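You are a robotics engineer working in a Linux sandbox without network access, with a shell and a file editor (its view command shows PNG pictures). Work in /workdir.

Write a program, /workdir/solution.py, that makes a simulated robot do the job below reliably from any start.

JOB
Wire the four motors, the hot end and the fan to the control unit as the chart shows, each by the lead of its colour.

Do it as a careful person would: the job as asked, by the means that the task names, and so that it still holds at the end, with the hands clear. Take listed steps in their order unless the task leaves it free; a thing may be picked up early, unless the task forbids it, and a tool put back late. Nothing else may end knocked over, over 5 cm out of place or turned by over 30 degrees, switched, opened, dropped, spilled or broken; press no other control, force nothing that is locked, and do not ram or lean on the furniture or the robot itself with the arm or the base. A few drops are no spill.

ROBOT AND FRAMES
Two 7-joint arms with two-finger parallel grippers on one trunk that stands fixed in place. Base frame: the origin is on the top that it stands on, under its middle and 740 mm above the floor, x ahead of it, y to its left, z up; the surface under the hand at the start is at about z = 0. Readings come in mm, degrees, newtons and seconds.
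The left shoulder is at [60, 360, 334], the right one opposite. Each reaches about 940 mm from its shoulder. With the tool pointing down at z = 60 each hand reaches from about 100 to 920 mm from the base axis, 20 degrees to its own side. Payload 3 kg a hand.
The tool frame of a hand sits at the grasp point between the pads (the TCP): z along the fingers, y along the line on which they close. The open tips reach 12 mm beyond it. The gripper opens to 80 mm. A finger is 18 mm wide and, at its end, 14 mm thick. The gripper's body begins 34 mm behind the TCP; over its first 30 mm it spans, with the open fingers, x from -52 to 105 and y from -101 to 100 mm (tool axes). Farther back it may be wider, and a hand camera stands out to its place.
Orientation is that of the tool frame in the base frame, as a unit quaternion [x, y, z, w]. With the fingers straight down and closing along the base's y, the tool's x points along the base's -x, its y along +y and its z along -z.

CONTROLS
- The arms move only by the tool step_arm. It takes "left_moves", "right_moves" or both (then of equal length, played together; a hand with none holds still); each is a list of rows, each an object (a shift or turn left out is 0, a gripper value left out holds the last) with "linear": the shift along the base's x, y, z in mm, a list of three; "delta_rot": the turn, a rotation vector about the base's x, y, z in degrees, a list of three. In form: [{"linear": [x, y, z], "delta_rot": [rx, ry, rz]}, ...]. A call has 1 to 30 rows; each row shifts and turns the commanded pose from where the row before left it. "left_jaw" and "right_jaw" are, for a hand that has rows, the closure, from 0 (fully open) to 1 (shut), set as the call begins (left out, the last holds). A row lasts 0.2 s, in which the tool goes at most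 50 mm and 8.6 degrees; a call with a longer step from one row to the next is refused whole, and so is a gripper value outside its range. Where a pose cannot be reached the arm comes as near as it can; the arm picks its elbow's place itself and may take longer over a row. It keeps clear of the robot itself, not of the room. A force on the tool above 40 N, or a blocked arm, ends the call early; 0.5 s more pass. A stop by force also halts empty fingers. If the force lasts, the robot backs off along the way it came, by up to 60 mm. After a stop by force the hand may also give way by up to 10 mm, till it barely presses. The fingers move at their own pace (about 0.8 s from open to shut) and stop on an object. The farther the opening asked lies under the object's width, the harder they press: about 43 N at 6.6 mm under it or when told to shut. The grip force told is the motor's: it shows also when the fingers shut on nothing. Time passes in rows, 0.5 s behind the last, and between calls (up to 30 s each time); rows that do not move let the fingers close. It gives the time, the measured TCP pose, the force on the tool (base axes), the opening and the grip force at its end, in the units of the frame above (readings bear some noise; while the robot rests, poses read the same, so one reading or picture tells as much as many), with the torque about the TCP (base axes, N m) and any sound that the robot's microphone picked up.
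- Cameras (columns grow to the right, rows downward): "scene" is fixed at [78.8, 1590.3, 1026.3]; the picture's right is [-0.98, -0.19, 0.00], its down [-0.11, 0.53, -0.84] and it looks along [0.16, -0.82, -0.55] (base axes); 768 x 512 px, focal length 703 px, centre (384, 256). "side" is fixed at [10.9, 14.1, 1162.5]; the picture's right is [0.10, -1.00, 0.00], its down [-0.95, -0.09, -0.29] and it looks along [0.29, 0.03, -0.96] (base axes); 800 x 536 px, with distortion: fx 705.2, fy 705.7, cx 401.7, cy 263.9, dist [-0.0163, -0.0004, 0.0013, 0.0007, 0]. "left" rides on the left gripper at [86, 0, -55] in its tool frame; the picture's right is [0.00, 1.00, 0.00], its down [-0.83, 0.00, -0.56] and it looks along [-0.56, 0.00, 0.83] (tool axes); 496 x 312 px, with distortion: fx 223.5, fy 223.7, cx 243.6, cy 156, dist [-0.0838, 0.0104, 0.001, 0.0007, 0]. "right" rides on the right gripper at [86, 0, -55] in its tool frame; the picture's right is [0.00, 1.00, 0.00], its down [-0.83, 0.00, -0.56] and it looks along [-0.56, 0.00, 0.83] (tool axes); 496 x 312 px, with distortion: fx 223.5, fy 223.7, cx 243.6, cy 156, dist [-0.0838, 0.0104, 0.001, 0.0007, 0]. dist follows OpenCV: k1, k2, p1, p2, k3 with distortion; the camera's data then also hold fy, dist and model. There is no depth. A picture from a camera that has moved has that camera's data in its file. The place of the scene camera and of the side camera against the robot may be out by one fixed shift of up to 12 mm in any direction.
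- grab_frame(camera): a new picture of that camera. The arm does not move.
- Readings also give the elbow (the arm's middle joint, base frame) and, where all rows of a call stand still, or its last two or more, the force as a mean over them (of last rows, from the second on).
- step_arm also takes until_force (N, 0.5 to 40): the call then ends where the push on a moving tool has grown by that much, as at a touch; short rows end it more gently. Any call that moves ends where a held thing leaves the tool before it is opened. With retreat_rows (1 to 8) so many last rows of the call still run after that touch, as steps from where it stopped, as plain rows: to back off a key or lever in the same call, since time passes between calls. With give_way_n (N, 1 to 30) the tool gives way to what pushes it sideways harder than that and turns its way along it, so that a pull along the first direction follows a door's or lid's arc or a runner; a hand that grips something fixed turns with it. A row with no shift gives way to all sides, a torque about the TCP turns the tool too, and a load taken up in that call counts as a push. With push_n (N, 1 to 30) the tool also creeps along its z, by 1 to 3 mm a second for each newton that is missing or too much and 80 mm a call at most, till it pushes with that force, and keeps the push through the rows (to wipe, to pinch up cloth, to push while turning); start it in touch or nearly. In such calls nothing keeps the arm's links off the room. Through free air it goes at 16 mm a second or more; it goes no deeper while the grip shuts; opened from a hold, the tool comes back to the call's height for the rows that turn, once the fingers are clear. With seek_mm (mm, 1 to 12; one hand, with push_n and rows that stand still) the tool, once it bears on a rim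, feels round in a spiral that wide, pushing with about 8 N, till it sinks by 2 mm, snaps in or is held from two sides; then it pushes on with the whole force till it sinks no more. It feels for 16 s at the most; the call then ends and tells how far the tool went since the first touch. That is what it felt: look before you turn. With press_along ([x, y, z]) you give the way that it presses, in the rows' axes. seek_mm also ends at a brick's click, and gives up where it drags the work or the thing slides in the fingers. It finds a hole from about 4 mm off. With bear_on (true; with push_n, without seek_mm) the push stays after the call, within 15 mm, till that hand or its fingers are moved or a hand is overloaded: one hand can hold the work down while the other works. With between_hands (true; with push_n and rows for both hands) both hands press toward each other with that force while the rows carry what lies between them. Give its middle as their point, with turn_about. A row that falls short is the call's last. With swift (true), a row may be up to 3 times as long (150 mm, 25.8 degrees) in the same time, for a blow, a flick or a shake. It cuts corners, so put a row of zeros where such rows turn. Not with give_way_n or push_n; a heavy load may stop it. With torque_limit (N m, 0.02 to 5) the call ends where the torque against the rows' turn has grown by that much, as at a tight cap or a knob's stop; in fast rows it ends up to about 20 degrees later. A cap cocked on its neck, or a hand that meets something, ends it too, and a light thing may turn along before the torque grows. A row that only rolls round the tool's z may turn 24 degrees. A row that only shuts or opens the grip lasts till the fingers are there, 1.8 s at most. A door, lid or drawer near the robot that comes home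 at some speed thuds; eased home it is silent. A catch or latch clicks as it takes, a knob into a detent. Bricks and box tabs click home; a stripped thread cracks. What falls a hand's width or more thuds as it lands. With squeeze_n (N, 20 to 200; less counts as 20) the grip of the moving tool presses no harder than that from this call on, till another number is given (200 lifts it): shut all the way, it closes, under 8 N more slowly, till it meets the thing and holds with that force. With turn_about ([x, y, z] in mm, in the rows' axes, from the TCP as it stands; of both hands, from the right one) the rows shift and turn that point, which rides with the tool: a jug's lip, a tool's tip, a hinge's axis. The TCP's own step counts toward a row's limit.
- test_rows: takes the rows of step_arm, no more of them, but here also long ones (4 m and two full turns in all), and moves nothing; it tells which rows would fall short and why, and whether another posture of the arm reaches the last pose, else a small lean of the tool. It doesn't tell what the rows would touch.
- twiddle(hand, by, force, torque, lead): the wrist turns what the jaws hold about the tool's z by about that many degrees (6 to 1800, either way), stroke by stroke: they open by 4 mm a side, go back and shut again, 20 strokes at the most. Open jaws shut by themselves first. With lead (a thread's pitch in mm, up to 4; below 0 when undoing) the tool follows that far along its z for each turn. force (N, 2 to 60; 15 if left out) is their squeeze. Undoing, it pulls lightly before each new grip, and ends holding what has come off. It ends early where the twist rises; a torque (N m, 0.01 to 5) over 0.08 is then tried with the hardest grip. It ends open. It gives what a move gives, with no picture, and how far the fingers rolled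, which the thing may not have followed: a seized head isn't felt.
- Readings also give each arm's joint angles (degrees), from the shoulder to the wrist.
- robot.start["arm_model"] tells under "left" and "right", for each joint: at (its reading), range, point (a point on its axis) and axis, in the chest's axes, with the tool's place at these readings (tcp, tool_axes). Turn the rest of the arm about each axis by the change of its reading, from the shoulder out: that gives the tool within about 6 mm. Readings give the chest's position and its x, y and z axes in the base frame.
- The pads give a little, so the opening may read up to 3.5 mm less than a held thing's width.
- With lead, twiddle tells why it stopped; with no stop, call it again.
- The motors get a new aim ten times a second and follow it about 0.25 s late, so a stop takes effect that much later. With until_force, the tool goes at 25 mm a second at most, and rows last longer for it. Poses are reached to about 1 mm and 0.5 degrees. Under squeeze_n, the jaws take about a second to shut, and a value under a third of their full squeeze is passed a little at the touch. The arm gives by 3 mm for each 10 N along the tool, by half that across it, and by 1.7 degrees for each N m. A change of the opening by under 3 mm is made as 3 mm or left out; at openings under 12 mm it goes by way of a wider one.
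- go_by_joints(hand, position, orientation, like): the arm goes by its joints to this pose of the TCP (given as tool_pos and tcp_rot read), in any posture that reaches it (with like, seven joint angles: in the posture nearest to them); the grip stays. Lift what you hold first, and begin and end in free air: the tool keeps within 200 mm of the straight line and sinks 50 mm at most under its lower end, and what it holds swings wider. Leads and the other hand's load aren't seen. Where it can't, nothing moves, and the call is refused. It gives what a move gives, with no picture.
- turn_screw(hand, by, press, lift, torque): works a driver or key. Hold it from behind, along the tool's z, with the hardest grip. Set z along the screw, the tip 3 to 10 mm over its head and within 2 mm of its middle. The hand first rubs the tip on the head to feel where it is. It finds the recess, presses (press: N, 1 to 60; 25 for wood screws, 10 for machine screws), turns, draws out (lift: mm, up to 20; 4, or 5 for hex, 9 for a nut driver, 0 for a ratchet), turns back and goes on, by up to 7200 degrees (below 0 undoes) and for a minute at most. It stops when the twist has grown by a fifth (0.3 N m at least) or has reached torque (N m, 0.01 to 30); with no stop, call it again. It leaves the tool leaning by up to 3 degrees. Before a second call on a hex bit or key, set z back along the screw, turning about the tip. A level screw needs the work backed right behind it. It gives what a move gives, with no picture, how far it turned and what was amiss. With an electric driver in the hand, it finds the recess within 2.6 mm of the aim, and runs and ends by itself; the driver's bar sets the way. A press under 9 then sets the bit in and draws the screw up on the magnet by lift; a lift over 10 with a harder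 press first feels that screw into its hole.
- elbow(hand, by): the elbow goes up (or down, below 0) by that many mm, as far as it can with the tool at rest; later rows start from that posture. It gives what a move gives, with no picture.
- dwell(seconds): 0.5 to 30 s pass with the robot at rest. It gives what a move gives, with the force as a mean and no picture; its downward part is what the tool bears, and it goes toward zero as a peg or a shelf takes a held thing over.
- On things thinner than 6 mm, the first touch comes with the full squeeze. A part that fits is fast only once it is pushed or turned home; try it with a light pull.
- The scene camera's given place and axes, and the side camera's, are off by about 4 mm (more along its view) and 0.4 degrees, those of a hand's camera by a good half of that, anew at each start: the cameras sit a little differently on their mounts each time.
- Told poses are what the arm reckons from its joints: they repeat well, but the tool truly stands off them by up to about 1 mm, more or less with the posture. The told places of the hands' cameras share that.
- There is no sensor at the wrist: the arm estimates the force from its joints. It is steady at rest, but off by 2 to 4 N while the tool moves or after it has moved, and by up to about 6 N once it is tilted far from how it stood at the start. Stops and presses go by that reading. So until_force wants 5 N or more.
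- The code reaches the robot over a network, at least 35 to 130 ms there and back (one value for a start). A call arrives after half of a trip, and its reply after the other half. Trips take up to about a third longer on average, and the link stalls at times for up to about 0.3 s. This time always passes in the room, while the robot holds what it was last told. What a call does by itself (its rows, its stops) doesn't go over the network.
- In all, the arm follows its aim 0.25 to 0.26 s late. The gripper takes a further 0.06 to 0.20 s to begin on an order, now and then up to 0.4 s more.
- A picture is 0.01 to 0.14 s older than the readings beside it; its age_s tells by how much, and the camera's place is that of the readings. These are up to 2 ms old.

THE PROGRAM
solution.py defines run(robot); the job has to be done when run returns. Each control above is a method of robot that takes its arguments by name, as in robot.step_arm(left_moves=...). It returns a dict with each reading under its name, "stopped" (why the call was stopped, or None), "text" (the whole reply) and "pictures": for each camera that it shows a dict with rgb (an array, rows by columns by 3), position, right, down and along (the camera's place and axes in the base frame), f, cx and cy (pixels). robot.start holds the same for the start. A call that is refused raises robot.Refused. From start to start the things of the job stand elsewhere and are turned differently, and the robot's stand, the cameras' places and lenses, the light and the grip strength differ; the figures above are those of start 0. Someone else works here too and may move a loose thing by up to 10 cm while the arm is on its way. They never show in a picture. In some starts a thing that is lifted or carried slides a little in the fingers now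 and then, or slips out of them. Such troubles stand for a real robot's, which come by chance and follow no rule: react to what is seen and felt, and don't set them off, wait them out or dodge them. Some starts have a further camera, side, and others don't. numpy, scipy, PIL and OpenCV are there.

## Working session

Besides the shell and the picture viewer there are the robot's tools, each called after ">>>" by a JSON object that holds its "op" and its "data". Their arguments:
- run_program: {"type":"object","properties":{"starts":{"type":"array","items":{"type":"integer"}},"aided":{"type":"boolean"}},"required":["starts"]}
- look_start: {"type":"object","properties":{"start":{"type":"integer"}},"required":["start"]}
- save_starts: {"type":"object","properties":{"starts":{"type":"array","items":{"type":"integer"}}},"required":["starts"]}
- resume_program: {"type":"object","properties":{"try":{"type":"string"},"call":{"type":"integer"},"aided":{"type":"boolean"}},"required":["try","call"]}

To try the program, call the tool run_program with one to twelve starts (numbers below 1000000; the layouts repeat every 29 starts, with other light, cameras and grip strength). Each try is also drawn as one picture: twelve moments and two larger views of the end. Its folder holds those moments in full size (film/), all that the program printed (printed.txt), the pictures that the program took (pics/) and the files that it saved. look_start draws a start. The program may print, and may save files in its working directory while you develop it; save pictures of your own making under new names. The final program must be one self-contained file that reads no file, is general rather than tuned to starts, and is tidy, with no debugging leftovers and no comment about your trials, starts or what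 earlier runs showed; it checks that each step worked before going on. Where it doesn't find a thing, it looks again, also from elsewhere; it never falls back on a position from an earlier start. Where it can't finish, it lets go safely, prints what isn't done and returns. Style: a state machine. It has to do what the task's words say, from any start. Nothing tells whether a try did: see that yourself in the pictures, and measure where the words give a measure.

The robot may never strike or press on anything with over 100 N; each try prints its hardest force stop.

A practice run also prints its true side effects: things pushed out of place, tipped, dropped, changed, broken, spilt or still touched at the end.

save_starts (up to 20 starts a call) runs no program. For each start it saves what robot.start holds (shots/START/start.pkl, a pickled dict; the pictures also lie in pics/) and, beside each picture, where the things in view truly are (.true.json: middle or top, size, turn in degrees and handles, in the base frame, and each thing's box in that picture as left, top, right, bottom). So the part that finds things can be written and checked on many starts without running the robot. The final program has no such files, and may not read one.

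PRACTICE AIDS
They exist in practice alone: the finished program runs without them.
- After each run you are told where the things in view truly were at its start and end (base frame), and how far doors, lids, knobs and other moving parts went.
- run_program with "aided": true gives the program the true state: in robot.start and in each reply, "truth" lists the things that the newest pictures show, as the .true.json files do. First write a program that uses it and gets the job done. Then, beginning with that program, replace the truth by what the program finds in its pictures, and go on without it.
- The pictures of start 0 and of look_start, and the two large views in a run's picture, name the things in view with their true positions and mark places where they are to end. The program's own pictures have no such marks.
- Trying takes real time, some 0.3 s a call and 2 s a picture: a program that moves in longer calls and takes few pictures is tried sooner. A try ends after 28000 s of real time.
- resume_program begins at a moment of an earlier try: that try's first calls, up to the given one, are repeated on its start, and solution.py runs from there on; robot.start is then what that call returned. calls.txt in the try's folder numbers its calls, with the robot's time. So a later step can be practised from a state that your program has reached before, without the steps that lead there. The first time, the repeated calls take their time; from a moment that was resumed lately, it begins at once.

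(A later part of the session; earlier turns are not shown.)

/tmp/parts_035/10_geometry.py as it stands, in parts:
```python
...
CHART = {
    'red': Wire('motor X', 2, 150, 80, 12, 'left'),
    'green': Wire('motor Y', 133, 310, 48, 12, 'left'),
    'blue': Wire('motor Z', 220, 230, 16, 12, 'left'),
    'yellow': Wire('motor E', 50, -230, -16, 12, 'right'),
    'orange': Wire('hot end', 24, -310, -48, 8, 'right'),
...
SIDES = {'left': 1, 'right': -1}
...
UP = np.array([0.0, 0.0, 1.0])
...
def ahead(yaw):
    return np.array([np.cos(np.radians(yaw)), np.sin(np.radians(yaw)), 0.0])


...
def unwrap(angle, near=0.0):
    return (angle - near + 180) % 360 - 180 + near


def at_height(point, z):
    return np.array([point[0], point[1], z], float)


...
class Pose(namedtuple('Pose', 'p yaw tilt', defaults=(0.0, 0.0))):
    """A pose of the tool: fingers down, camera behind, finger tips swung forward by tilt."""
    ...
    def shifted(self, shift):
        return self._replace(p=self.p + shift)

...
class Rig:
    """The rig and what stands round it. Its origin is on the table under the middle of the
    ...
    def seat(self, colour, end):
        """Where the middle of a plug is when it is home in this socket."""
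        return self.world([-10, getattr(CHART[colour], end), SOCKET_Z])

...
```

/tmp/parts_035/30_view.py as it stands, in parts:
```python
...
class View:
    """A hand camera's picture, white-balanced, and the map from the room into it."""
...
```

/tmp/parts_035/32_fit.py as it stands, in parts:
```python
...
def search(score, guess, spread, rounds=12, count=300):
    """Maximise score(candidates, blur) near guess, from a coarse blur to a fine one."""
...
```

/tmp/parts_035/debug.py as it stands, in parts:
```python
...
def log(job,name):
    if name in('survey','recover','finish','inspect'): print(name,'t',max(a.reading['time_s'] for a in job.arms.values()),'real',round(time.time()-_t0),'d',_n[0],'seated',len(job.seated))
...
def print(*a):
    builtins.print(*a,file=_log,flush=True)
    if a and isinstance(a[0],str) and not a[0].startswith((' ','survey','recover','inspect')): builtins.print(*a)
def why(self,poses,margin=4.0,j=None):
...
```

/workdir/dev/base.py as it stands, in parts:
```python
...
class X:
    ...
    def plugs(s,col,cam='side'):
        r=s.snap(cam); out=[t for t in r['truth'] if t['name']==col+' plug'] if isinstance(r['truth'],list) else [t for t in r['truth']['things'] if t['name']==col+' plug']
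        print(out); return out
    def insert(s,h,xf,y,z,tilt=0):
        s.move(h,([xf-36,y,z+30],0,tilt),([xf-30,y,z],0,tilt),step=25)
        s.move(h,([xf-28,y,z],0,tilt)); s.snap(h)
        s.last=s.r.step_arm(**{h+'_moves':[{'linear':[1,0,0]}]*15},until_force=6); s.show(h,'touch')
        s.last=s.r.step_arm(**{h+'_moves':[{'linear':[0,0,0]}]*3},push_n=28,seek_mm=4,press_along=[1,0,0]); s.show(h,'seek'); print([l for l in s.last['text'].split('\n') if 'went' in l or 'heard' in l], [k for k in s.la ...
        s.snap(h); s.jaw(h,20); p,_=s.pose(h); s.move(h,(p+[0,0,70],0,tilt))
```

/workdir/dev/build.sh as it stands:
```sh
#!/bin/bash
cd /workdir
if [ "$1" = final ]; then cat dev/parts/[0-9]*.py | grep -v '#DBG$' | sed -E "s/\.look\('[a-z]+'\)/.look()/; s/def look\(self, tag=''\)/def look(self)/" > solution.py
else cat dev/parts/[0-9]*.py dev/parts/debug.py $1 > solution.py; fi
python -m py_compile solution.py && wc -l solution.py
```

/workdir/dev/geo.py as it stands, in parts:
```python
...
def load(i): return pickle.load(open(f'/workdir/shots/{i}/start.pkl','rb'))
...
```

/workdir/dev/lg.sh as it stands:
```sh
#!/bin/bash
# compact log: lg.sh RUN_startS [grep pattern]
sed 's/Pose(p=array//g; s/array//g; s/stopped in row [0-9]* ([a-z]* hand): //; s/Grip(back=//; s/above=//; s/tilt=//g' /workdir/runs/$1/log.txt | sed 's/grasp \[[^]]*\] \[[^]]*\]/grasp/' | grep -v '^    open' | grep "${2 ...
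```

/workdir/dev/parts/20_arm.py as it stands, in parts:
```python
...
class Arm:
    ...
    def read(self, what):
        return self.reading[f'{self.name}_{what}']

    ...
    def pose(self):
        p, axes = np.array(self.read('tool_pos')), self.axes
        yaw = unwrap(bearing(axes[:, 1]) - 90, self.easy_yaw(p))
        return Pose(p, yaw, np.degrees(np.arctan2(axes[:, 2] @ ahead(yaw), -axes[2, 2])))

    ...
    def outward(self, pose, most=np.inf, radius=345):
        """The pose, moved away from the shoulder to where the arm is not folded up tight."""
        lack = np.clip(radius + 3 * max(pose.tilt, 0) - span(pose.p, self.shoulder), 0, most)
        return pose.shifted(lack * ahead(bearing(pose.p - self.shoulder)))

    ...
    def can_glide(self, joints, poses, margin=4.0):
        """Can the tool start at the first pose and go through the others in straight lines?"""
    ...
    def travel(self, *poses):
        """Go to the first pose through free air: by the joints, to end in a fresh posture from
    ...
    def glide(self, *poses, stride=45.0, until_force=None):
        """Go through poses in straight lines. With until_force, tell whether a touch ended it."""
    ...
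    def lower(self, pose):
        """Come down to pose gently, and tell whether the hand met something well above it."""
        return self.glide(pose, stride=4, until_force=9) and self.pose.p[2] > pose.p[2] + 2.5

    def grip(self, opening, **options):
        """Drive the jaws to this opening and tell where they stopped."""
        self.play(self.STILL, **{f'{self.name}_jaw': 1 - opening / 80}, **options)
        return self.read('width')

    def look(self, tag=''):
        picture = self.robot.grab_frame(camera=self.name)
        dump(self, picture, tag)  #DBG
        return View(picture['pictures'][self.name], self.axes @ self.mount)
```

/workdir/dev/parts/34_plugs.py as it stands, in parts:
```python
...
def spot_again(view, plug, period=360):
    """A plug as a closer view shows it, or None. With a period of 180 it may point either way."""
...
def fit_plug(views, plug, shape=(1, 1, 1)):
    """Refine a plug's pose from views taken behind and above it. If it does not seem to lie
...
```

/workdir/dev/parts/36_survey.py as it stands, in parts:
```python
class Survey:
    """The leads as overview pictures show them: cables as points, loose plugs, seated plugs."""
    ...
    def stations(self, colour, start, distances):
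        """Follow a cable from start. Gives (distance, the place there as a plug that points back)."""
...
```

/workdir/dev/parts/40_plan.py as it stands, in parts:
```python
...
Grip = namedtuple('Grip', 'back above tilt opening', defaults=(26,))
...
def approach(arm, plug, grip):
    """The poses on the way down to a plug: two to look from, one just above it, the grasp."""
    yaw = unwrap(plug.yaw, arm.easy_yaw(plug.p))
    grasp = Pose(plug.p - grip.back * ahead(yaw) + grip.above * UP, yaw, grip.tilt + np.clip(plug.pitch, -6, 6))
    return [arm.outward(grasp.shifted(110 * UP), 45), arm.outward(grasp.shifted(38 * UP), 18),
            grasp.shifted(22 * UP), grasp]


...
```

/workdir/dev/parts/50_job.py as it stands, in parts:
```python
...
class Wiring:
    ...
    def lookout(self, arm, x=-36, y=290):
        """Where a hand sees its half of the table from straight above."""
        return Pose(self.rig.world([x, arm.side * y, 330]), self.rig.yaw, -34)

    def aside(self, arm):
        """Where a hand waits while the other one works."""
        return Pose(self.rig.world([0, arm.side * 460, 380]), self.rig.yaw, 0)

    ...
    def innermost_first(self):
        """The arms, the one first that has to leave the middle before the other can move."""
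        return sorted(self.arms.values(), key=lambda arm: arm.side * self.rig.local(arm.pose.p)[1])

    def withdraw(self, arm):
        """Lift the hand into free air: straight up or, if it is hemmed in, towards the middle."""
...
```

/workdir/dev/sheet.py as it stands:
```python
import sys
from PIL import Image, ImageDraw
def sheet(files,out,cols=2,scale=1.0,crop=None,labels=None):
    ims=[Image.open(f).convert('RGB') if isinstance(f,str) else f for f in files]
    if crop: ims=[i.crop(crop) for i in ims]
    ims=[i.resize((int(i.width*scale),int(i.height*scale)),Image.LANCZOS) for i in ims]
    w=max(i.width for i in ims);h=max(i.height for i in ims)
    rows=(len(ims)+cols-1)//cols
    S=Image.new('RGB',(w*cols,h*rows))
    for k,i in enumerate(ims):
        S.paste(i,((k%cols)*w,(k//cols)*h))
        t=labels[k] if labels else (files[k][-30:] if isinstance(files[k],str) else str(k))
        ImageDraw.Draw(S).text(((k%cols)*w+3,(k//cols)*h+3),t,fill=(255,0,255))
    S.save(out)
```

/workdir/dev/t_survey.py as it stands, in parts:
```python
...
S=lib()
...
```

```bash
cd /workdir; cat dev/svs.py; dev/lg.sh 041_start339 '^survey\|^  plan' 90 | paste - - | cut -c1-150 | head -40
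```

```text
# survey pictures of runs as top views:  svs.py "run:start:idx,idx ..." [res]
import sys,time; sys.path.insert(0,'dev')
from t_survey import *
def surveys(run,start):
    D=list(data(run,'survey',start)); out=[]
    for a,b in zip(D[::2],D[1::2]): out.append(([view(S,a),view(S,b)],S.Rig(*b['rig']),a['file'][-15:-11]))
    return out
if __name__=='__main__':
    res=float(sys.argv[2]) if len(sys.argv)>2 else 2.0
    ims=[];lab=[]
    for spec in sys.argv[1].split():
      run,start,idx=spec.split(':'); L=surveys(run,start)
      for i in eval(f'[{idx}]'):
        vs,rig,n=L[i]; sv=S.Survey(vs,rig,set()); im,px=picture(sv,res)
        for c in S.COLOURS:
            for p in sv.plugs[c]: cv2.line(im,px(p.p),px(p.p+40*S.ahead(p.yaw)),RGB[c],1)
        ims.append(Image.fromarray(im).crop((int(100/res),int(50/res),int(1140/res),int(490/res)))); lab.append(f'{start}: {i} {n}')
    sheet(ims,'view/a.png',cols=2 if res<2 else 3,labels=lab)
survey t 36.2 real 24 d 8 seated 0	  plan left green sweep -313 None None
survey t 55.4 real 47 d 10 seated 0	  plan right orange device 91 (([299., -39.]), 90.0) 9, 10.3, 9, opening=26)
survey t 98.0 real 90 d 16 seated 1	  plan right orange unit -1000 (([261., -37.]), 90.0) 2, 10.3, 0, opening=26)
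survey t 130.6 real 122 d 22 seated 2	  plan right purple device 31 (([ 435., -395.]), -90.0) 9, 10.3, 9, opening=26)
survey t 188.1 real 207 d 28 seated 3	  plan right purple unit -975 (([246.,  85.]), 170.0) 2, 11.5, 0, opening=26)
survey t 217.9 real 238 d 32 seated 3	  plan right purple unit -975 (([328., 160.]), 130.0) 2, 11.5, 0, opening=26)
survey t 244.2 real 264 d 36 seated 3	  plan right purple unit -865 (([331., 179.]), 120.0) 2, 11.5, 0, opening=26)
survey t 269.9 real 294 d 40 seated 3	  plan right purple device -1040 (([294., 158.]), 140.0) 8, 10.3, 12.0, opening=21)
survey t 297.7 real 328 d 42 seated 2	  plan right purple device 49 (([339., 107.]), 120.0) 9, 10.3, 9, opening=26)
survey t 324.5 real 361 d 46 seated 2	  plan right purple device 110 (([312., -48.]), 40.0) 9, 10.3, 9, opening=26)
survey t 377.0 real 452 d 52 seated 3	  plan right purple unit -575 (([245.,  55.]), 100.0) 2, 11.5, 0, opening=26)
survey t 428.6 real 533 d 59 seated 3	  plan right purple unit -1000 (([343., 156.]), 90.0) 2, 10.3, 0, opening=26)
survey t 457.8 real 568 d 63 seated 3	  plan right purple unit -975 (([334., 181.]), 110.0) 2, 11.5, 0, opening=26)
survey t 482.7 real 599 d 67 seated 3	  plan right purple device -1040 (([288., 154.]), 130.0) 8, 10.3, 12.0, opening=21)
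survey t 510.2 real 632 d 69 seated 2	  plan right purple device 236 (([299., 128.]), 120.0) 9, 11.5, 9, opening=26)
survey t 536.9 real 671 d 73 seated 2	  plan right purple device 96 (([264., -51.]), 160.0) 9, 10.3, 9, opening=26)
survey t 568.9 real 712 d 77 seated 2	  plan right purple device 91 (([292., -53.]), 160.0) 9, 10.3, 9, opening=26)
survey t 598.0 real 748 d 81 seated 2	  plan right purple device 96 (([284., -87.]), 170.0) 9, 10.3, 9, opening=26)
survey t 632.3 real 792 d 85 seated 2	  plan right purple device 87 (([ 326., -100.]), 170.0) 9, 10.3, 9, opening=26)
survey t 665.5 real 835 d 89 seated 2	  plan right purple device 83 (([322., -68.]), 160.0) 9, 10.3, 9, opening=26)
survey t 699.2 real 874 d 93 seated 2	  plan right purple device 96 (([ 292., -118.]), 170.0) 9, 10.3, 9, opening=26)
survey t 782.5 real 995 d 100 seated 3	  plan right purple unit -1000 (([225.,  73.]), 150.0) 2, 10.3, 0, opening=26)
survey t 800.5 real 1008 d 104 seated 3	  plan right purple unit -890 (([225.,  74.]), 150.0) 2, 10.3, 0, opening=26)
survey t 816.5 real 1019 d 108 seated 3	  plan right purple device -840 (([225.,  74.]), 150.0) 8, 10.3, 12.0, opening=21)
survey t 847.5 real 1058 d 110 seated 2	  plan right purple device 68 (([210., 108.]), -180.0) 9, 10.3, 9, opening=26)
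survey t 890.8 real 1111 d 116 seated 2	  plan right purple pull -502 (([ 374., -299.]), 57.754632480600606) 0, 10.5, 0, opening=1
survey t 929.5 real 1175 d 119 seated 2	  plan left purple sweep -127 None None
survey t 948.2 real 1206 d 121 seated 2	  plan right purple sweep 64 None None
survey t 969.9 real 1240 d 123 seated 2	  plan right purple pull 140 (([ 371., -251.]), -36.95862205127769) 0, 10.5, 0, opening=16
survey t 985.2 real 1265 d 126 seated 2	  plan left red device 72 (([369., 529.]), 70.0) 2, 10.3, 0, opening=26)
survey t 1017.2 real 1335 d 131 seated 2	  plan right red pull -453 (([254., 227.]), -110.0) 0, 10.5, 0, opening=26)
survey t 1061.2 real 1450 d 134 seated 2	  plan left red device 49 (([333., -32.]), -90.0) 2, 10.3, 0, opening=26)
survey t 1091.8 real 1506 d 138 seated 2	  plan left red device 55 (([329., -82.]), -90.0) 2, 10.3, 0, opening=26)
```

```bash
cd /workdir; python dev/svs.py "041:339:3,4,5,8,9,10,11,14,15,21,24,25" 2.0
```

```text
(no output)
```

View /workdir/view/a.png

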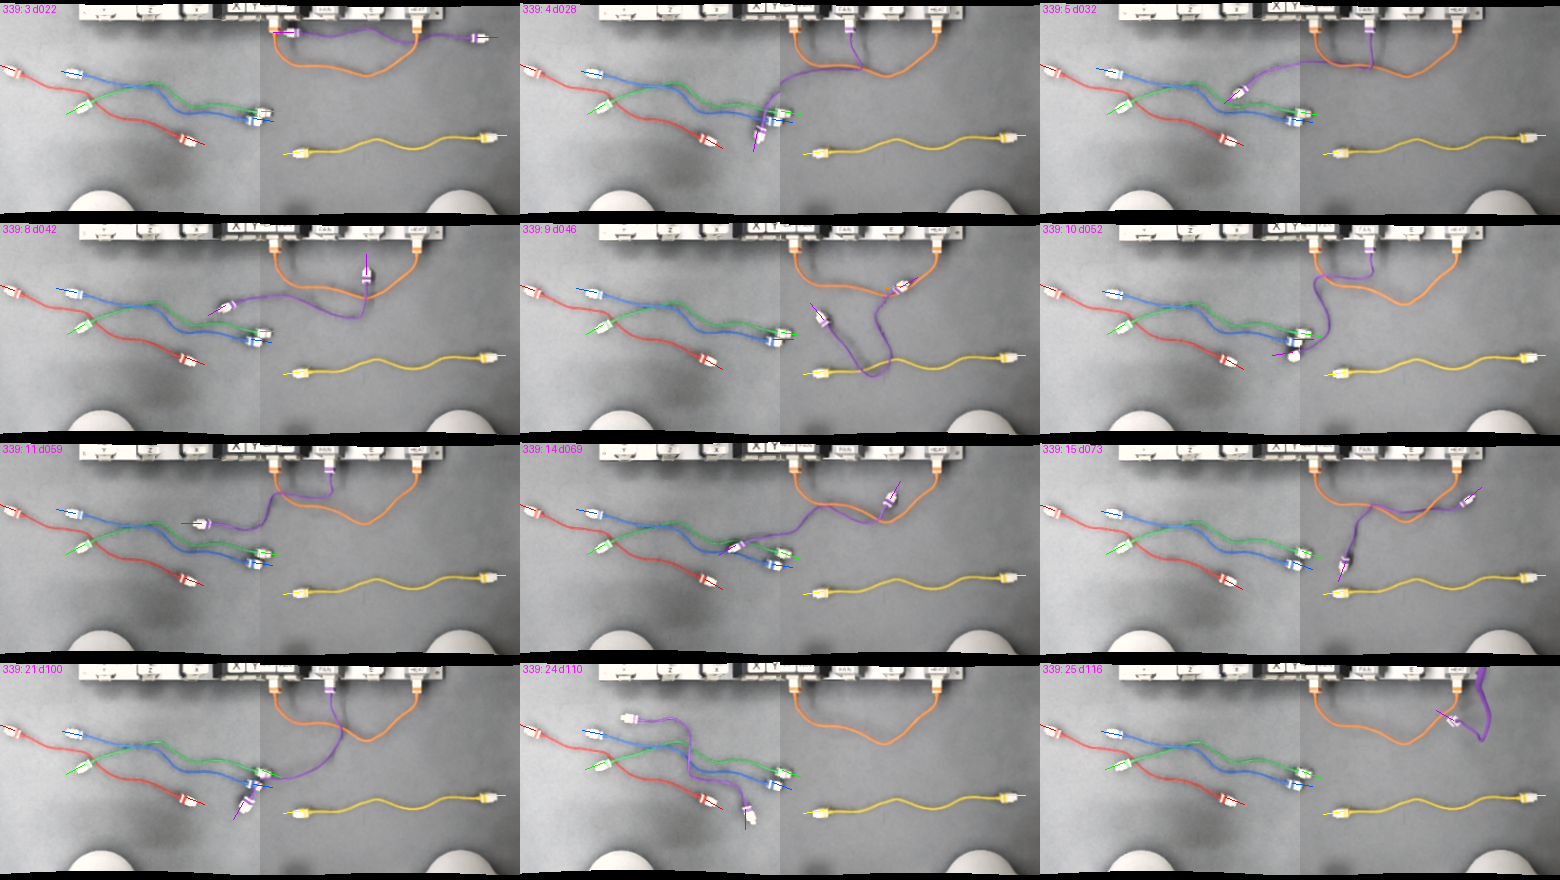

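```bash
cd /workdir; cat dev/pv.py; python dev/pv.py 041_start339 "112,113,114,115,117,118,120,122,133" 1
```

```text
# raw pictures of a run: pv.py RUN_startS "i,j,k" [scale] [crop]
import sys,glob,pickle; sys.path.insert(0,'dev')
from sheet import *
fs=[glob.glob(f'runs/{sys.argv[1]}/d{i:03d}_*.pkl')[0] for i in eval(sys.argv[2])]
sc=float(sys.argv[3]) if len(sys.argv)>3 else 1; crop=eval(sys.argv[4]) if len(sys.argv)>4 else None
ims=[Image.fromarray(pickle.load(open(f,'rb'))['pic']['rgb']) for f in fs]
w=(crop[2]-crop[0] if crop else 496)*sc
sheet(ims,'view/a.png',cols=max(1,min(len(ims),int(1560//w))),scale=sc,crop=crop,labels=[f.split('/')[-1][:-4] for f in fs])
```

View /workdir/view/a.png

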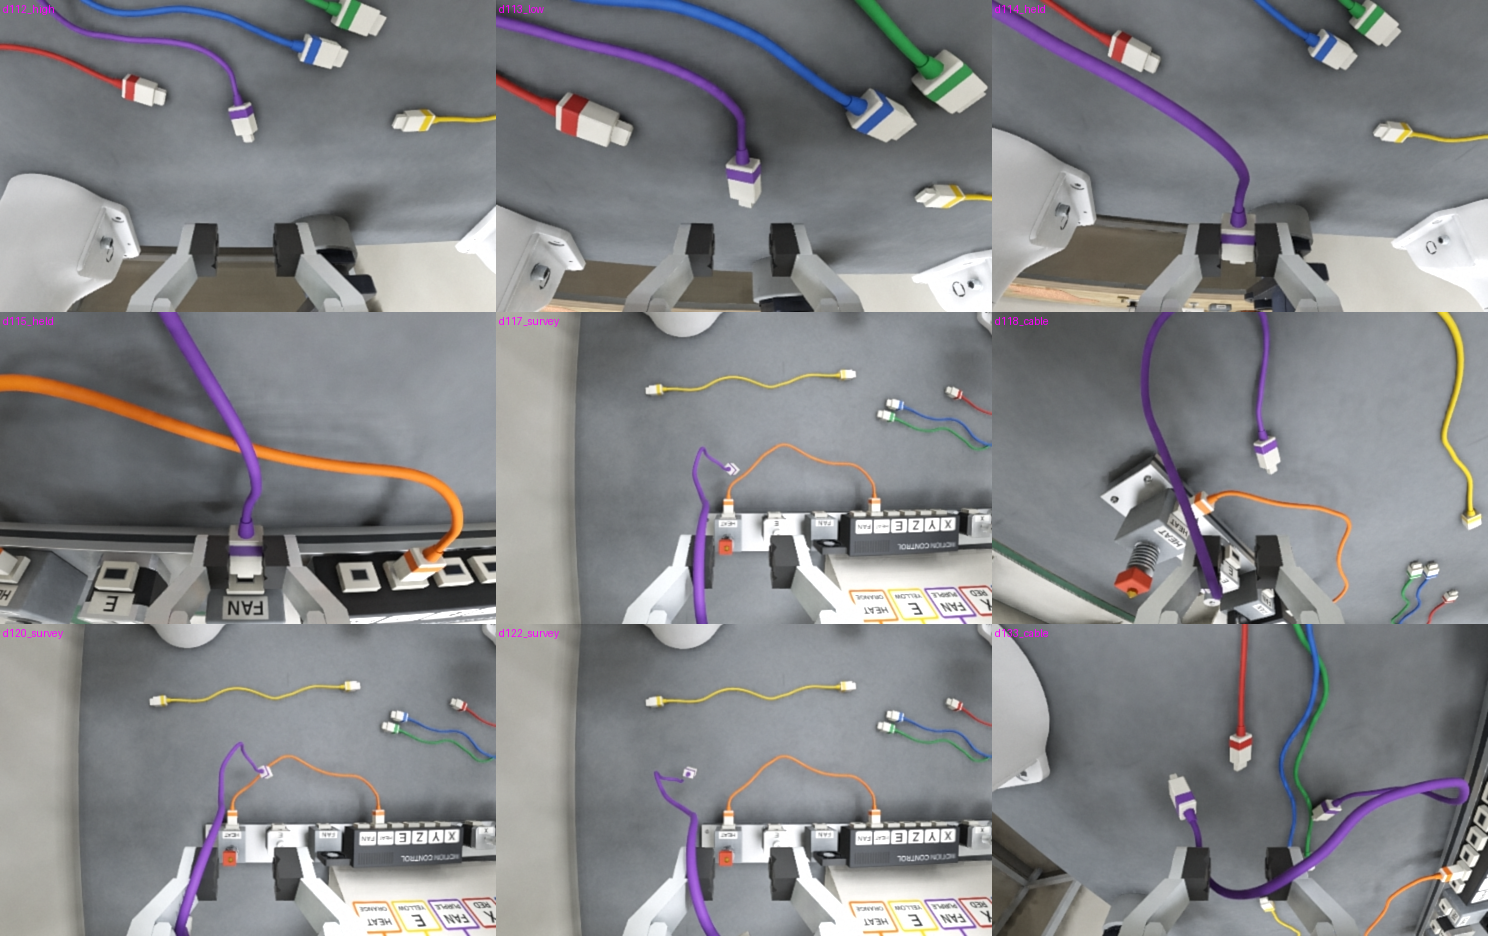

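```bash
cd /workdir; cat dev/mkexp.py dev/mkresume.py; cat dev/data.py; sed -n 1,40p dev/t_survey.py; cat dev/parts/exp_common.py; ls runs | tr '\n' ' '; df -h /workdir | tail -1; nproc; python -c "import mujoco" 
```

```text
# mkexp.py RUN START bodyfile -> dev/exp_resume.py ; body runs with job, L, R, robot, snap
import sys,textwrap; sys.path.insert(0,'dev')
from data import *
run,s=sys.argv[1],int(sys.argv[2]); D=list(data(run,'survey',s))[:2]
st=pickle.load(open(f'shots/{s%29}/start.pkl','rb'))
cal={d['hand']:([float(x) for x in d['rig']],d['mount'].tolist()) for d in D}
open('dev/exp_resume.py','w').write(f'''
def run(robot):
    robot.start.setdefault('arm_model',{st['arm_model']!r})
    job=Wiring(robot); ALL={{(c,e) for c in COLOURS for e in ENDS}}; L,R=job.arms.values()
    for n,(r,m) in {cal!r}.items(): job.arms[n].rig=job.rig=Rig(*r); job.arms[n].mount=np.array(m)
    for a in job.arms.values(): o=job.other(a); a.neighbour=o.balls(o.posture(job.aside(o)))
    def snap(arm,tag,colour=None):
        r=robot.grab_frame(camera=arm.name); dump(arm,r,tag); show(arm,tag)
        t=r.get('truth'); t=t['things'] if isinstance(t,dict) else t
        print('      ',[(x['centre'],x.get('yaw'),x.get('foot_top_z')) for x in t or [] if x['name']==f'{{colour}} plug'])
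'''+textwrap.indent(open(sys.argv[3]).read(),'    '))
# mkresume.py RUN START "seated expr" [extra code] -> dev/exp_resume.py
import sys; sys.path.insert(0,'dev')
from data import *
run,s=sys.argv[1],int(sys.argv[2]); D=list(data(run,'survey',s))[:2]
st=pickle.load(open(f'shots/{s%29}/start.pkl','rb'))
cal={d['hand']:([float(x) for x in d['rig']],d['mount'].tolist()) for d in D}
open('dev/exp_resume.py','w').write(f'''
def run(robot):
    print('has model','arm_model' in robot.start)
    robot.start.setdefault('arm_model',{st['arm_model']!r})
    job=Wiring(robot); ALL={{(c,e) for c in COLOURS for e in ENDS}}
    for n,(r,m) in {cal!r}.items(): job.arms[n].rig=job.rig=Rig(*r); job.arms[n].mount=np.array(m)
    for a in job.arms.values(): o=job.other(a); a.neighbour=o.balls(o.posture(job.aside(o)))
    job.seated={sys.argv[3]}
    {sys.argv[4] if len(sys.argv)>4 else ''}
    job.find_rig=job.survey; job.run()
''')
import pickle,glob,sys,re,numpy as np,importlib.util
from scipy.spatial.transform import Rotation
sys.path.insert(0,'/workdir/dev')
from sheet import *
np.set_printoptions(precision=2,suppress=True,linewidth=200)
def lib():
    src=''.join(open(f).read() for f in sorted(glob.glob('/workdir/dev/parts/[0-9]*.py')))
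    open('/tmp/sol.py','w').write(src)
    spec=importlib.util.spec_from_file_location('sol','/tmp/sol.py'); m=importlib.util.module_from_spec(spec); sys.modules['sol']=m; spec.loader.exec_module(m); return m
def data(run,tag='*',start='*'):
    for f in sorted(glob.glob(f'/workdir/runs/{run}_start{start}/d*_{tag}.pkl'),key=lambda f:(int(re.search(r'start(\d+)',f).group(1)),f)):
        d=pickle.load(open(f,'rb')); d['file']=f; d['start']=int(re.search(r'start(\d+)',f).group(1)); h=d['hand']; st=d['state']
        d['p']=np.array(st[h+'_tool_pos']); d['R']=Rotation.from_quat(st[h+'_tcp_rot']).as_matrix(); d['w']=st[h+'_width']
        yield d
def things(d):
    t=d['truth']; return t['things'] if isinstance(t,dict) else t
_M={}
def mounts(S,run='011'):
    import collections,os
    R=collections.defaultdict(list)
    for d in data(run):
        if d['tag'] in('first','survey'): R[d['start'],d['hand']].append((S.View(d['pic']),d['p'],d['R']))
    for k,v in R.items(): _M[k]=S.fit_mount(v)
    return _M
def view(S,d): return S.View(d['pic'],d['R']@(d['mount'] if 'mount' in d else _M[d['start'],d['hand']]))
def cam(d):
    c=dict(d['pic']); c['position']=np.array(c['position'])+d['R']@_M[d['start'],d['hand']]; return c
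import sys,time; sys.path.insert(0,'dev')
from data import *; import cv2, collections
S=lib()
RGB={'red':(255,0,0),'green':(0,255,0),'blue':(0,90,255),'yellow':(255,255,0),'orange':(255,140,0),'purple':(190,0,255)}
def picture(sv,res=2):
    vs=sv.views; y0=sv.rig.origin[1]
    xs=np.arange(560,80,-res); ys=np.arange(y0+620,y0-620,-res)
    P=S.lattice(xs,ys,[3]).reshape(len(xs),len(ys),3)
    a=[np.where(v.shows(P)[...,None],v.sample(v.rgb,P),0) for v in vs]
    im=np.clip(np.where((P[...,1]>y0)[...,None],a[0],a[1]),0,255).astype(np.uint8).copy()
    px=lambda p:(int((ys[0]-p[1])/res),int((xs[0]-p[0])/res))
    return im,px
def load():
    import os
    if os.path.exists('/tmp/sv.pkl'): return pickle.load(open('/tmp/sv.pkl','rb'))
    mounts(S); V=collections.defaultdict(list); R=collections.defaultdict(list)
    for d in data('011','survey'): V[d['start']].append(view(S,d))
    for d in data('011','rig'): R[d['start']].append(view(S,d))
    out={}
    for s in V:
        rig=max((S.spot_unit(v) for v in [view(S,d) for d in data('011','first',s)]),key=lambda f:f[0])[1]
        out[s]=(V[s],S.fit_rig(R[s],rig)[1])
    pickle.dump(out,open('/tmp/sv.pkl','wb')); return out
if __name__=='__main__':
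    ims=[];L=[]
    for s,(vs,rig) in load().items():
        t=time.time(); sv=S.Survey(vs,rig,set()); print(s,rig.origin,round(time.time()-t,1),sv.breaks,[len(p) for p in sv.plugs.values()],[sv.shows_seated(c,e) for c in S.COLOURS for e in S.ENDS].count(True))
        im,px=picture(sv,1.6)
        for c in S.COLOURS:
            for p in sv.plugs[c]: cv2.line(im,px(p.p),px(p.p+40*S.ahead(p.yaw)),RGB[c],1)
        ims.append(Image.fromarray(im)); L.append(str(s))
    sheet(ims,'view/a.png',cols=2,labels=L)

import pickle, time
_n=[0]
def snap(arm, tag, cam=None, extra=None):
    cam=cam or arm.name
    r=arm.robot.grab_frame(camera=cam)
    d={'pic':r['pictures'][cam],'truth':r.get('truth'),'hand':arm.name,'tag':tag,'extra':extra,
       'state':{k:v for k,v in arm.reading.items() if k not in('pictures','truth','arm_model')}}
    pickle.dump(d,open(f'd{_n[0]:03d}_{tag}.pkl','wb')); _n[0]+=1
    return d
def things(d):
    t=d['truth']; return t['things'] if isinstance(t,dict) else t
def show(arm,tag):
    l=arm.reading; p=arm.pose
    print(tag,l['time_s'],arm.name,p.p,round(p.yaw,1),round(p.tilt,1),'F',arm.read('ft_force'),'w',arm.read('width'),arm.joints,(l['stopped'] or '')[:60],l.get('heard',''))
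002_start1 004_start0 005_start0 006_start0 007_start0 008_start0 009_start0 010_start0 011_start1 011_start10 011_start17 011_start20 011_start22 011_start23 011_start27 011_start28 011_start3 011_start4 011_start6 011_start9 012_start4 013_start4 014_start1 015_start1 016_start1 017_start1 018_start1 019_start0 019_start1 020_start0 020_start27 020_start9 021_start0 022_start0 023_start121 023_start31 023_start61 023_start91 024_start10 024_start121 024_start23 024_start31 025_start23 026_start23 027_start23 028_start23 029_start23 030_start23 031_start23 032_start23 033_start23 034_start23 035_start23 036_start23 037_start23 038_start23 039_start23 040_start23 041_start121 041_start152 041_start182 041_start214 041_start244 041_start277 041_start307 041_start339 041_start35 041_start370 /dev/vda        252G  4.6G   77G   6% /
2
```

```bash
cd /workdir; python - <<'E'
import pickle
d=pickle.load(open('runs/041_start339/d023_survey.pkl','rb'))
for t in d['truth']:
    if any(k in str(t.get('name')) for k in ('yellow','purple','orange')): print({k:v for k,v in t.items() if k not in('box',)})
E
for r in runs/0{2,3,4}*_start*; do n=$(grep -c 'w 10\.[0-9]\|w 9\.[0-9]' $r/log.txt 2>/dev/null); m=$(grep -c 'push.*snap' $r/log.txt 2>/dev/null); echo -n "$(basename $r):$n/$m "; done
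```

```text
{'name': 'yellow lead', 'centre': [223.0, -228.0, 3.0], 'corners': [[209.0, -63.0, 6.0], [209.0, -63.0, 6.0], [237.0, -392.0, 6.0], [237.0, -392.0, 6.0]], 'top_z': 6.0}
{'name': 'yellow plug', 'centre': [239.0, -410.0, 6.0], 'size': [16.0, 11.0, 40.0], 'yaw': -175.0, 'tilt': 90, 'foot_top_z': [0.0, 11.0]}
{'name': 'yellow plug', 'centre': [208.0, -46.0, 6.0], 'size': [16.0, 11.0, 40.0], 'yaw': 5.0, 'tilt': 90, 'foot_top_z': [0.0, 11.0]}
{'name': 'orange lead', 'centre': [388.0, -138.0, 21.0], 'corners': [[436.0, -8.0, 37.0], [392.0, -23.0, 28.0], [410.0, -262.0, 31.0], [436.0, -270.0, 36.0]], 'top_z': 37.0}
{'name': 'orange plug', 'centre': [454.0, -8.0, 36.0], 'size': [16.0, 11.0, 40.0], 'yaw': -90.0, 'tilt': 88, 'foot_top_z': [30.0, 43.0]}
{'name': 'orange plug', 'centre': [454.0, -270.0, 36.0], 'size': [16.0, 11.0, 40.0], 'yaw': -90.0, 'tilt': 90, 'foot_top_z': [31.0, 42.0]}
{'name': 'purple lead', 'centre': [440.0, -210.0, 3.0], 'corners': [[445.0, -45.0, 6.0], [436.0, -375.0, 6.0], [436.0, -375.0, 6.0], [445.0, -45.0, 6.0]], 'top_z': 6.0}
020_start0:1/11 020_start27:0/10 020_start9:0/11 021_start0:4/2 022_start0:0/0 023_start121:0/7 023_start31:0/8 023_start61:0/13 023_start91:0/11 024_start10:3/11 024_start121:0/9 024_start23:4/9 024_start31:0/11 025_start23:1/0 026_start23:1/0 027_start23:0/0 028_start23:3/0 029_start23:3/0 030_start23:10/0 031_start23:18/0 032_start23:6/0 033_start23:0/0 034_start23:8/0 035_start23:3/0 036_start23:3/6 037_start23:0/0 038_start23:24/0 039_start23:0/0 040_start23:0/6 041_start121:1/11 041_start152:0/11 041_start182:0/11 041_start214:0/9 041_start244:0/10 041_start277:0/12 041_start307:0/10 041_start339:12/4 041_start35:0/10 041_start370:0/11 
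```

```bash
cd /workdir; cat > dev/t_curv.py <<'E'
# first wirings: the cable's own turning near the chosen plug, against how the other plug came to lie
import sys,re; sys.path.insert(0,'dev')
from t_survey import *
import glob
for run in sorted(glob.glob('runs/02[034]_start*')+glob.glob('runs/041_start*')):
    try: L=open(run+'/log.txt').read().split('\n')
    except FileNotFoundError: continue
    seen=set(); d=None
    for i,l in enumerate(L):
        m=re.match(r'survey t \S+ real \d+ d (\d+)',l)
        if m: d=int(m.group(1))
        m=re.match(r'  plan (\w+) (\w+) device \S+ \(array\(\[\s*(\S+),\s*(\S+)\]\), (\S+)\)',l)
        if not m or m.group(2) in seen: continue
        col=m.group(2); seen.add(col)
        rest=L[i+1:]; j=next((k for k,x in enumerate(rest) if x.startswith('  plan') and f'{col} unit' in x),None)
        if j is None: continue
        plan2=rest[j]; w=next((re.search(r' w (\S+)',x).group(1) for x in rest[j:j+8] if x.strip().startswith('grasp')),'-')
        pl=next((x for x in rest[j:j+5] if x.startswith('  plug')),'')
        try: A=[pickle.load(open(f'{run}/d{k:03d}_survey.pkl','rb')) for k in (d,d+1)]
        except FileNotFoundError: continue
        vs=[S.View(a['pic'],Rotation.from_quat(a['state'][a['hand']+'_tcp_rot']).as_matrix()@a['mount']) for a in A]
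        sv=S.Survey(vs,S.Rig(*A[1]['rig']),set())
        p=np.array([float(m.group(3)),float(m.group(4)),5.5]); yaw=float(m.group(5))
        side=S.SIDES[S.CHART[col].hand]
        st=dict(sv.stations(col,p,range(40,330,30)))
        prof=[round(side*S.unwrap(st[k].yaw-yaw)) if k in st else None for k in range(40,330,30)]
        m2=re.search(r'\]\), (\S+)\)',plan2)
        print(run[5:].ljust(13),col.ljust(6),'w',w.ljust(4),'land',str(round(-side*S.unwrap(float(m2.group(1)),-side*120))).rjust(3),re.sub(r'.*\] \[(.*)\].*',r'\1',pl).split()[1:],prof)
E
timeout 560 python dev/t_curv.py 2>&1 | tr -d "'" | sed 's/None/./g; s/, / /g'
```

```text
020_start0    blue   w 14.9 land 100 [-0.5 0.3 0.7 0.7] [-11 -4 8 4 -31 -41 -14 2 -5 -13]
020_start0    orange w 14.9 land 110 [-0.5 -9.1 0.6 0.6] [8 9 0 48 90 110 91 . 77 99]
020_start0    green  w 14.9 land  70 [-0.6 0.1 0.7 0.7] [-1 7 16 29 1 -9 -3 30 22 4]
020_start0    red    w 14.9 land  90 [-0.1 -0.3 0.7 0.7] [-11 0 16 12 -26 -22 -8 10 -1 -14]
020_start0    yellow w 15.2 land  90 [0.5 1.5 0.6 0.7] [14 5 -9 -4 26 32 10 -13 -9 12]
020_start0    purple w -    land  40 [-0.7 0.3 0.3 0.2] [. . . . . . . . . .]
020_start27   blue   w 15.1 land  90 [0.1 0.7 0.7 0.6] [-10 -7 2 -12 -50 -59 -34 -21 -29 -38]
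020_start27   green  w 15.1 land  90 [-0.2 -0.4 0.6 0.6] [-7 0 0 11 -21 -37 -30 6 -4 -21]
020_start27   yellow w 15.1 land  90 [-0.2 0.5 0.6 0.6] [7 5 -13 -8 24 32 13 -12 -13 11]
020_start27   orange w 15.5 land  80 [-1.6 1.9 0.6 0.7] [12 5 -11 -6 28 31 16 -9 -9 14]
020_start27   purple w 14.9 land  80 [-0.5 -0.3 0.6 0.6] [5 8 -6 20 65 96 92 86 86 118]
020_start27   red    w 15.1 land  90 [-0. -0. 0.6 0.6] [-5 3 19 21 7 -6 13 40 48 29]
020_start9    green  w 15.1 land  70 [-0.1 -0.3 0.7 0.7] [-5 -2 . . . . . . . .]
020_start9    blue   w 15.7 land 110 [7.2 8.8 0.6 0.6] [-3 9 18 28 8 -20 4 37 29 18]
020_start9    orange w 15.1 land 120 [-1.5 0.1 0.6 0.6] [0 -7 -31 -36 -5 -11 -42 -80 -97 -94]
020_start9    purple w 14.9 land 110 [-0.6 -0.4 0.6 0.6] [-2 -14 -35 -38 -7 -7 -28 -50 -50 -24]
020_start9    red    w 15.1 land  90 [0.1 0.1 0.7 0.7] [-11 0 11 11 -14 -26 -11 9 15 -6]
020_start9    yellow w 15.1 land  80 [-0.2 -0.2 0.6 0.6] [4 -6 -30 -18 6 21 0 -19 -22 -2]
023_start121  blue   w 14.7 land  80 [-0. 0.] [-1 8 26 21 -15 -16 9 21 12 4]
023_start121  orange w 15.0 land  90 [1. 0.] [-5 -14 -27 -21 -2 14 17 14 8 13]
023_start121  green  w 14.7 land 100 [1. 1.] [-3 7 12 24 -9 -17 -8 28 17 0]
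023_start121  yellow w 15.0 land  80 [1. -1.] [11 7 -20 -9 12 27 8 -7 -9 10]
023_start121  red    w 14.7 land  80 [-0. 1.] [-7 4 18 12 -6 -23 -6 17 16 -7]
023_start31   purple w 15.1 land  90 [-7. -0.] [7 -1 -16 -8 18 27 3 -25 -26 2]
023_start31   blue   w 15.1 land 180 [1. -0.] [-4 4 16 21 0 -26 -4 22 10 -4]
023_start31   green  w 15.1 land 100 [-0. 1.] [-17 -20 -3 -12 -53 -62 -39 -26 -27 -44]
023_start31   orange w 15.1 land  70 [0. -0.] [6 6 -15 -9 21 32 16 -4 -8 20]
023_start31   yellow w 15.1 land  70 [0. -0.] [8 3 -21 -10 13 29 11 -14 -16 5]
023_start61   orange w 14.8 land  80 [-2. 1.] [10 1 -14 -4 31 37 18 -6 -5 15]
023_start61   red    w 15.2 land 110 [-3. -0.] [-6 -6 3 -2 -24 -41 -14 18 23 5]
023_start61   green  w 14.8 land  60 [0. -0.] [-8 6 27 30 15 13 52 132 157 157]
023_start61   blue   w 15.2 land  70 [-1. -1.] [-4 4 13 21 0 -27 -9 19 10 .]
023_start61   purple w 15.2 land  90 [-0. 0.] [10 -3 -28 -29 -3 -2 -22 -46 -45 -19]
023_start61   yellow w 15.2 land  90 [0. 1.] [10 11 1 16 54 69 59 36 34 59]
023_start91   purple w 15.0 land  80 [-1. -0.] [8 3 -21 -9 13 30 12 -9 -15 6]
023_start91   blue   w 15.0 land  90 [1. 0.] [-10 -2 13 21 4 -17 9 41 30 16]
023_start91   yellow w 15.0 land  80 [-1. 0.] [11 5 -12 -7 26 33 15 -7 -11 12]
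023_start91   green  w 15.0 land  80 [-1. -0.] [-6 0 6 16 -18 -28 -18 . 11 -4]
023_start91   red    w 15.0 land  90 [0. -0.] [-4 3 14 16 -7 -22 -5 15 19 -1]
023_start91   orange w 15.0 land  70 [-0. -1.] [4 -8 -38 -55 -28 -41 -85 -132 -140 -127]
024_start10   orange w 15.2 land  90 [0. -0.] [4 -10 -34 -46 -30 -41 -74 -124 -136 -122]
024_start10   blue   w 15.2 land  70 [1. 0.] [0 0 -1 0 7 8 7 10 14 18]
024_start10   purple w 15.2 land  80 [-1. 0.] [6 0 -20 -16 17 28 16 -3 -2 32]
024_start10   yellow w 14.8 land  90 [0. 0.] [2 -4 -27 -17 6 20 4 -19 -24 -4]
024_start10   red    w 15.2 land  90 [0. -0.] [2 11 23 21 -14 -7 7 26 17 2]
024_start10   green  w 15.2 land  90 [-0. -1.] [-6 5 16 7 -20 -31 -6 3 -11 -24]
024_start121  blue   w 14.7 land  80 [-1. 0.] [-10 -3 15 13 -22 -28 -2 12 2 -7]
024_start121  orange w 15.0 land  80 [-3. 1.] [-3 -14 -26 -20 -1 16 17 13 12 12]
024_start121  yellow w 15.0 land  80 [0. 0.] [13 5 -18 -6 16 29 10 -9 -12 6]
024_start121  red    w 15.0 land  80 [-1. 0.] [-7 -1 17 14 -8 -25 -9 17 17 -1]
024_start23   purple w 15.1 land  90 [1. 0.] [7 0 -24 -9 11 27 9 -13 -17 2]
024_start23   red    w 15.1 land 110 [4. -0.] [-6 2 15 11 -26 -18 -1 19 8 -6]
024_start23   orange w 15.1 land  70 [0. 0.] [5 -2 -19 -9 21 25 10 -11 -14 10]
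024_start23   yellow w 10.3 land 140 [-0. 10.] [. 4 -7 -18 44 . 30 17 26 46]
024_start23   green  w 15.1 land 110 [-1. -0.] [5 17 28 28 14 0 -5 -2 -16 -18]
024_start23   blue   w 15.1 land  80 [-0. -1.] [-6 3 20 30 12 . 0 34 20 6]
024_start31   green  w 15.1 land  70 [-0. 0.] [-6 -8 8 1 -32 -42 -10 5 -3 -10]
024_start31   blue   w 15.1 land  70 [0. -0.] [-6 3 14 24 . -28 -6 20 10 -3]
024_start31   yellow w 15.1 land  50 [1. -0.] [8 1 -20 -9 10 28 8 -11 -16 4]
024_start31   orange w 15.1 land 100 [1. 0.] [12 4 -14 -7 28 37 15 -11 -10 13]
024_start31   purple w 15.1 land  90 [0. -0.] [7 -3 -14 -9 17 26 7 -17 -25 1]
024_start31   red    w 15.1 land  90 [1. 0.] [8 7 1 21 86 101 103 101 123 145]
041_start121  blue   w 15.0 land  80 [-0. 0.] [-11 -2 15 11 -24 -29 -2 12 3 -4]
041_start121  green  w 10.2 land 120 [5. -8.] [-2 7 12 25 -6 -19 -10 29 18 0]
041_start121  orange w 15.3 land  90 [1. -0.] [-5 -16 -27 -21 0 17 19 14 8 20]
041_start121  red    w 15.0 land 100 [-0. 1.] [-6 -2 13 12 -8 -23 -7 14 18 -2]
041_start121  purple w 15.0 land 110 [1. 0.] [10 13 -2 25 57 85 84 69 69 91]
041_start121  yellow w 15.0 land  80 [1. -0.] [10 6 -18 -6 14 31 13 -9 -13 7]
041_start152  green  w 15.1 land  70 [-0. 0.] [-6 3 10 23 -8 -21 -12 29 20 -1]
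041_start152  purple w 15.1 land  90 [-8. -0.] [7 -9 -29 -30 -9 -27 -68 -117 -125 -113]
041_start152  blue   w 15.1 land  80 [-1. -0.] [-1 4 18 23 1 -26 -7 25 16 1]
041_start152  orange w 15.1 land  80 [-1. 0.] [4 -5 -21 -17 17 21 5 -19 -20 2]
041_start152  yellow w 15.1 land  80 [-0. 0.] [6 4 -14 -7 22 30 11 -11 -13 12]
041_start152  red    w 15.1 land 100 [-0. 0.] [-2 2 5 -7 -43 -74 -63 -55 -63 -88]
041_start182  purple w 15.1 land  80 [-11. -1.] [-5 -14 -36 -34 -11 -22 -53 -101 -114 -99]
041_start182  blue   w 14.9 land  80 [-1. 0.] [-4 0 18 17 -19 -20 3 16 7 -3]
041_start182  orange w 15.1 land  80 [0. -0.] [17 11 -7 -2 29 37 19 -5 -6 16]
041_start182  red    w 15.1 land  80 [-4. 0.] [-10 -4 11 11 -27 -20 -6 16 3 -10]
041_start182  green  w 14.9 land  80 [-0. -0.] [-10 2 19 5 -21 -29 -1 14 3 -3]
041_start182  yellow w 15.1 land  80 [-0. -0.] [5 5 -13 -6 20 29 15 -10 -12 9]
041_start214  purple w 15.2 land 100 [0. 1.] [11 1 -21 -4 23 . . . . .]
041_start214  orange w 15.2 land  90 [1. 1.] [8 5 -20 -7 9 28 13 -10 -13 6]
041_start214  green  w 15.2 land  90 [-0. -0.] [-1 2 22 20 -15 -22 3 26 17 2]
041_start214  yellow w 15.2 land  80 [0. 0.] [3 7 . -14 14 32 27 -1 -14 15]
041_start214  blue   w 14.8 land  70 [0. -1.] [2 0 16 23 4 -22 -2 27 18 2]
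041_start214  red    w 15.2 land  90 [1. -0.] [-11 -6 7 10 -4 -14 5 35 41 26]
041_start244  green  w 15.2 land  80 [-0. -1.] [-5 0 19 9 -24 -37 -14 1 -12 -20]
041_start244  blue   w 14.8 land  70 [-1. -0.] [-5 4 15 19 1 -24 -2 27 15 -2]
041_start244  purple w 15.2 land 100 [-11. 0.] [8 -3 -36 -30 -13 -5 . . . .]
041_start244  orange w 15.2 land  70 [0. -1.] [6 0 -19 -17 22 24 5 -19 -16 12]
041_start244  yellow w 15.2 land 110 [0. -0.] [-5 -4 -14 -2 18 5 -43 -104 -117 -114]
041_start244  red    w 15.0 land  90 [-0. -0.] [-5 6 18 19 -1 -15 -1 19 23 4]
041_start277  red    w 15.1 land  80 [-3. -0.] [-5 3 16 13 -21 -23 -12 1 -17 -31]
041_start277  blue   w 15.1 land  90 [-0. 0.] [-4 . 12 8 . . . . . .]
041_start277  purple w 15.1 land  90 [-1. -0.] [5 -2 -17 . . . . . . .]
041_start277  green  w 15.1 land  90 [0. -1.] [-14 -4 15 13 -22 -29 -1 26 14 7]
041_start277  yellow w 15.1 land  90 [-2. 0.] [10 0 -17 -9 19 27 9 -14 -15 9]
041_start277  orange w 15.1 land  90 [-0. 0.] [10 10 -6 30 94 129 115 111 122 160]
041_start307  purple w 15.2 land  80 [-0. -0.] [10 1 -16 -11 23 27 8 -12 -15 10]
041_start307  red    w 14.7 land  90 [-0. -0.] [-7 1 17 19 -3 -19 -6 16 25 1]
041_start307  green  w 15.2 land 150 [-1. -0.] [-4 -2 3 1 -32 -46 -42 -7 -20 -33]
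041_start307  yellow w 15.2 land  80 [0. -1.] [9 3 -14 -7 27 30 10 -12 -11 14]
041_start307  blue   w 15.2 land  90 [-1. -0.] [-8 0 8 12 -13 -28 . . . .]
041_start307  orange w 15.2 land  80 [0. 1.] [6 0 -18 -10 20 23 5 -27 -27 -7]
041_start339  orange w 15.2 land  90 [-0. 1.] [11 1 -16 -9 23 28 8 -13 -15 9]
041_start339  purple w 10.4 land 170 [-1. 0.] [8 1 -21 . 15 26 9 -12 -15 4]
041_start35   red    w 15.2 land 110 [1. -0.] [-10 -1 12 14 -7 -23 -7 14 17 0]
041_start35   green  w 14.9 land  70 [-4. 0.] [-12 -10 -3 9 -18 -25 -18 20 1 .]
041_start35   yellow w 15.2 land 110 [-0. 0.] [10 0 -20 -12 25 31 13 -13 -9 11]
041_start35   orange w 15.2 land 130 [-1. -0.] [8 0 -17 -12 19 15 -49 -86 -74 -62]
041_start35   purple w 15.2 land  90 [-0. -0.] [10 -4 -6 -1 . . . . . .]
041_start35   blue   w 15.2 land  80 [1. 0.] [-11 -14 3 -3 -41 -44 -23 -8 -14 -25]
041_start370  purple w 15.2 land  80 [-7. -1.] [3 -1 -28 -16 6 24 11 -16 -20 1]
041_start370  blue   w 15.2 land  70 [-0. 0.] [0 8 20 29 6 -21 4 33 21 3]
041_start370  orange w 15.2 land 140 [1. -1.] [-10 15 15 11 . . . . . .]
041_start370  red    w 15.2 land  90 [-0. 0.] [-11 -5 4 3 -14 -27 -14 6 9 -10]
041_start370  green  w 15.2 land  90 [0. -1.] [-5 3 8 20 -15 -22 -16 20 11 -7]
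041_start370  yellow w 15.2 land  80 [0. -0.] [12 5 -15 -14 11 8 -25 -62 -67 -55]
```

```bash
cd /workdir; grep -n '' runs/041_start339/calls.txt | awk '{print substr($0,1,110)}' | sed -n '/ 18[0-9]\.\| 19[0-9]\./p' | head -14; ls shots | tr '\n' ' '; sed -n 1,3p runs/041_start339/calls.txt | cut -c1-200
```

```text
102:102 180.3 s step_arm
103:103 180.4 s grab_frame
104:104 181.5 s step_arm
105:105 185.3 s step_arm
106:106 186.9 s step_arm
107:107 188.1 s step_arm
108:108 190.9 s go_by_joints
109:109 193.2 s go_by_joints
110:110 193.2 s grab_frame
111:111 193.4 s grab_frame
112:112 197.5 s go_by_joints
113:113 198.5 s step_arm
0 1 10 11 12 13 14 15 16 17 18 19 2 20 21 22 23 24 25 26 27 28 3 4 5 6 7 8 9 1 0.8 s step_arm
2 1.6 s step_arm
3 2.4 s step_arm
```

```bash
cd /workdir; cat > /tmp/body.py <<'E'
job.seated={('orange','device'),('orange','unit'),('purple','device')}
C='purple'; seat=job.rig.seat(C,'device'); A=R
def find():
    for arm in job.innermost_first():
        if np.linalg.norm(arm.pose.p-job.lookout(arm).p)>5: arm.travel(job.lookout(arm))
    sv=Survey([a.look('survey') for a in (L,R)],job.rig,job.seated)
    return sv.plugs[C][0]
def take(plug):
    L.travel(job.aside(L)); g=Grip(2,10.5,0)
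    A.grip(26); A.travel(*approach(A,plug,g)); v=[A.look('high')]
    plug=fit_plug(v,spot_again(v[0],plug) or plug); d=approach(A,plug,g); A.glide(*d[:2]); v.append(A.look('low')); plug=fit_plug(v,plug)
    d=approach(A,plug,g); A.glide(d[2]); A.lower(d[3]); w=A.grip(0)
    print('TAKE',plug.p.round(),round(plug.yaw),'pitch',round(plug.pitch),'roll',round(plug.roll),round(plug.match,2),'w',w)
    A.glide(d[2],d[0]); return w
def lay(angle,radius,yaw):
    p=at_height(seat+radius*ahead(angle),17)-2*ahead(yaw); rest=Pose(p,yaw)
    path=[A.outward(rest.shifted(70*UP)),rest.shifted(25*UP),rest]
    ok=A.can_glide(A.joints,[A.pose]+path)
    print('LAY',angle,radius,yaw,p.round(),ok)
    if not ok: print('   ',why(A,[A.pose]+path,4,A.joints)); return False
    A.glide(*path[:-1]); A.lower(path[-1]); A.grip(26); A.look('laid'); job.withdraw(A); return True
todo=[(135,335,105),(150,330,135),(163,310,165),(115,300,120),(140,330,120)]
take(find())
for t in todo:
    try:
        if lay(*t): take(find())
    except Setback as e: print('SB',e); break
E
python dev/mkexp.py 041 339 /tmp/body.py && dev/build.sh dev/exp_resume.py
```

```text
1487 solution.py
```

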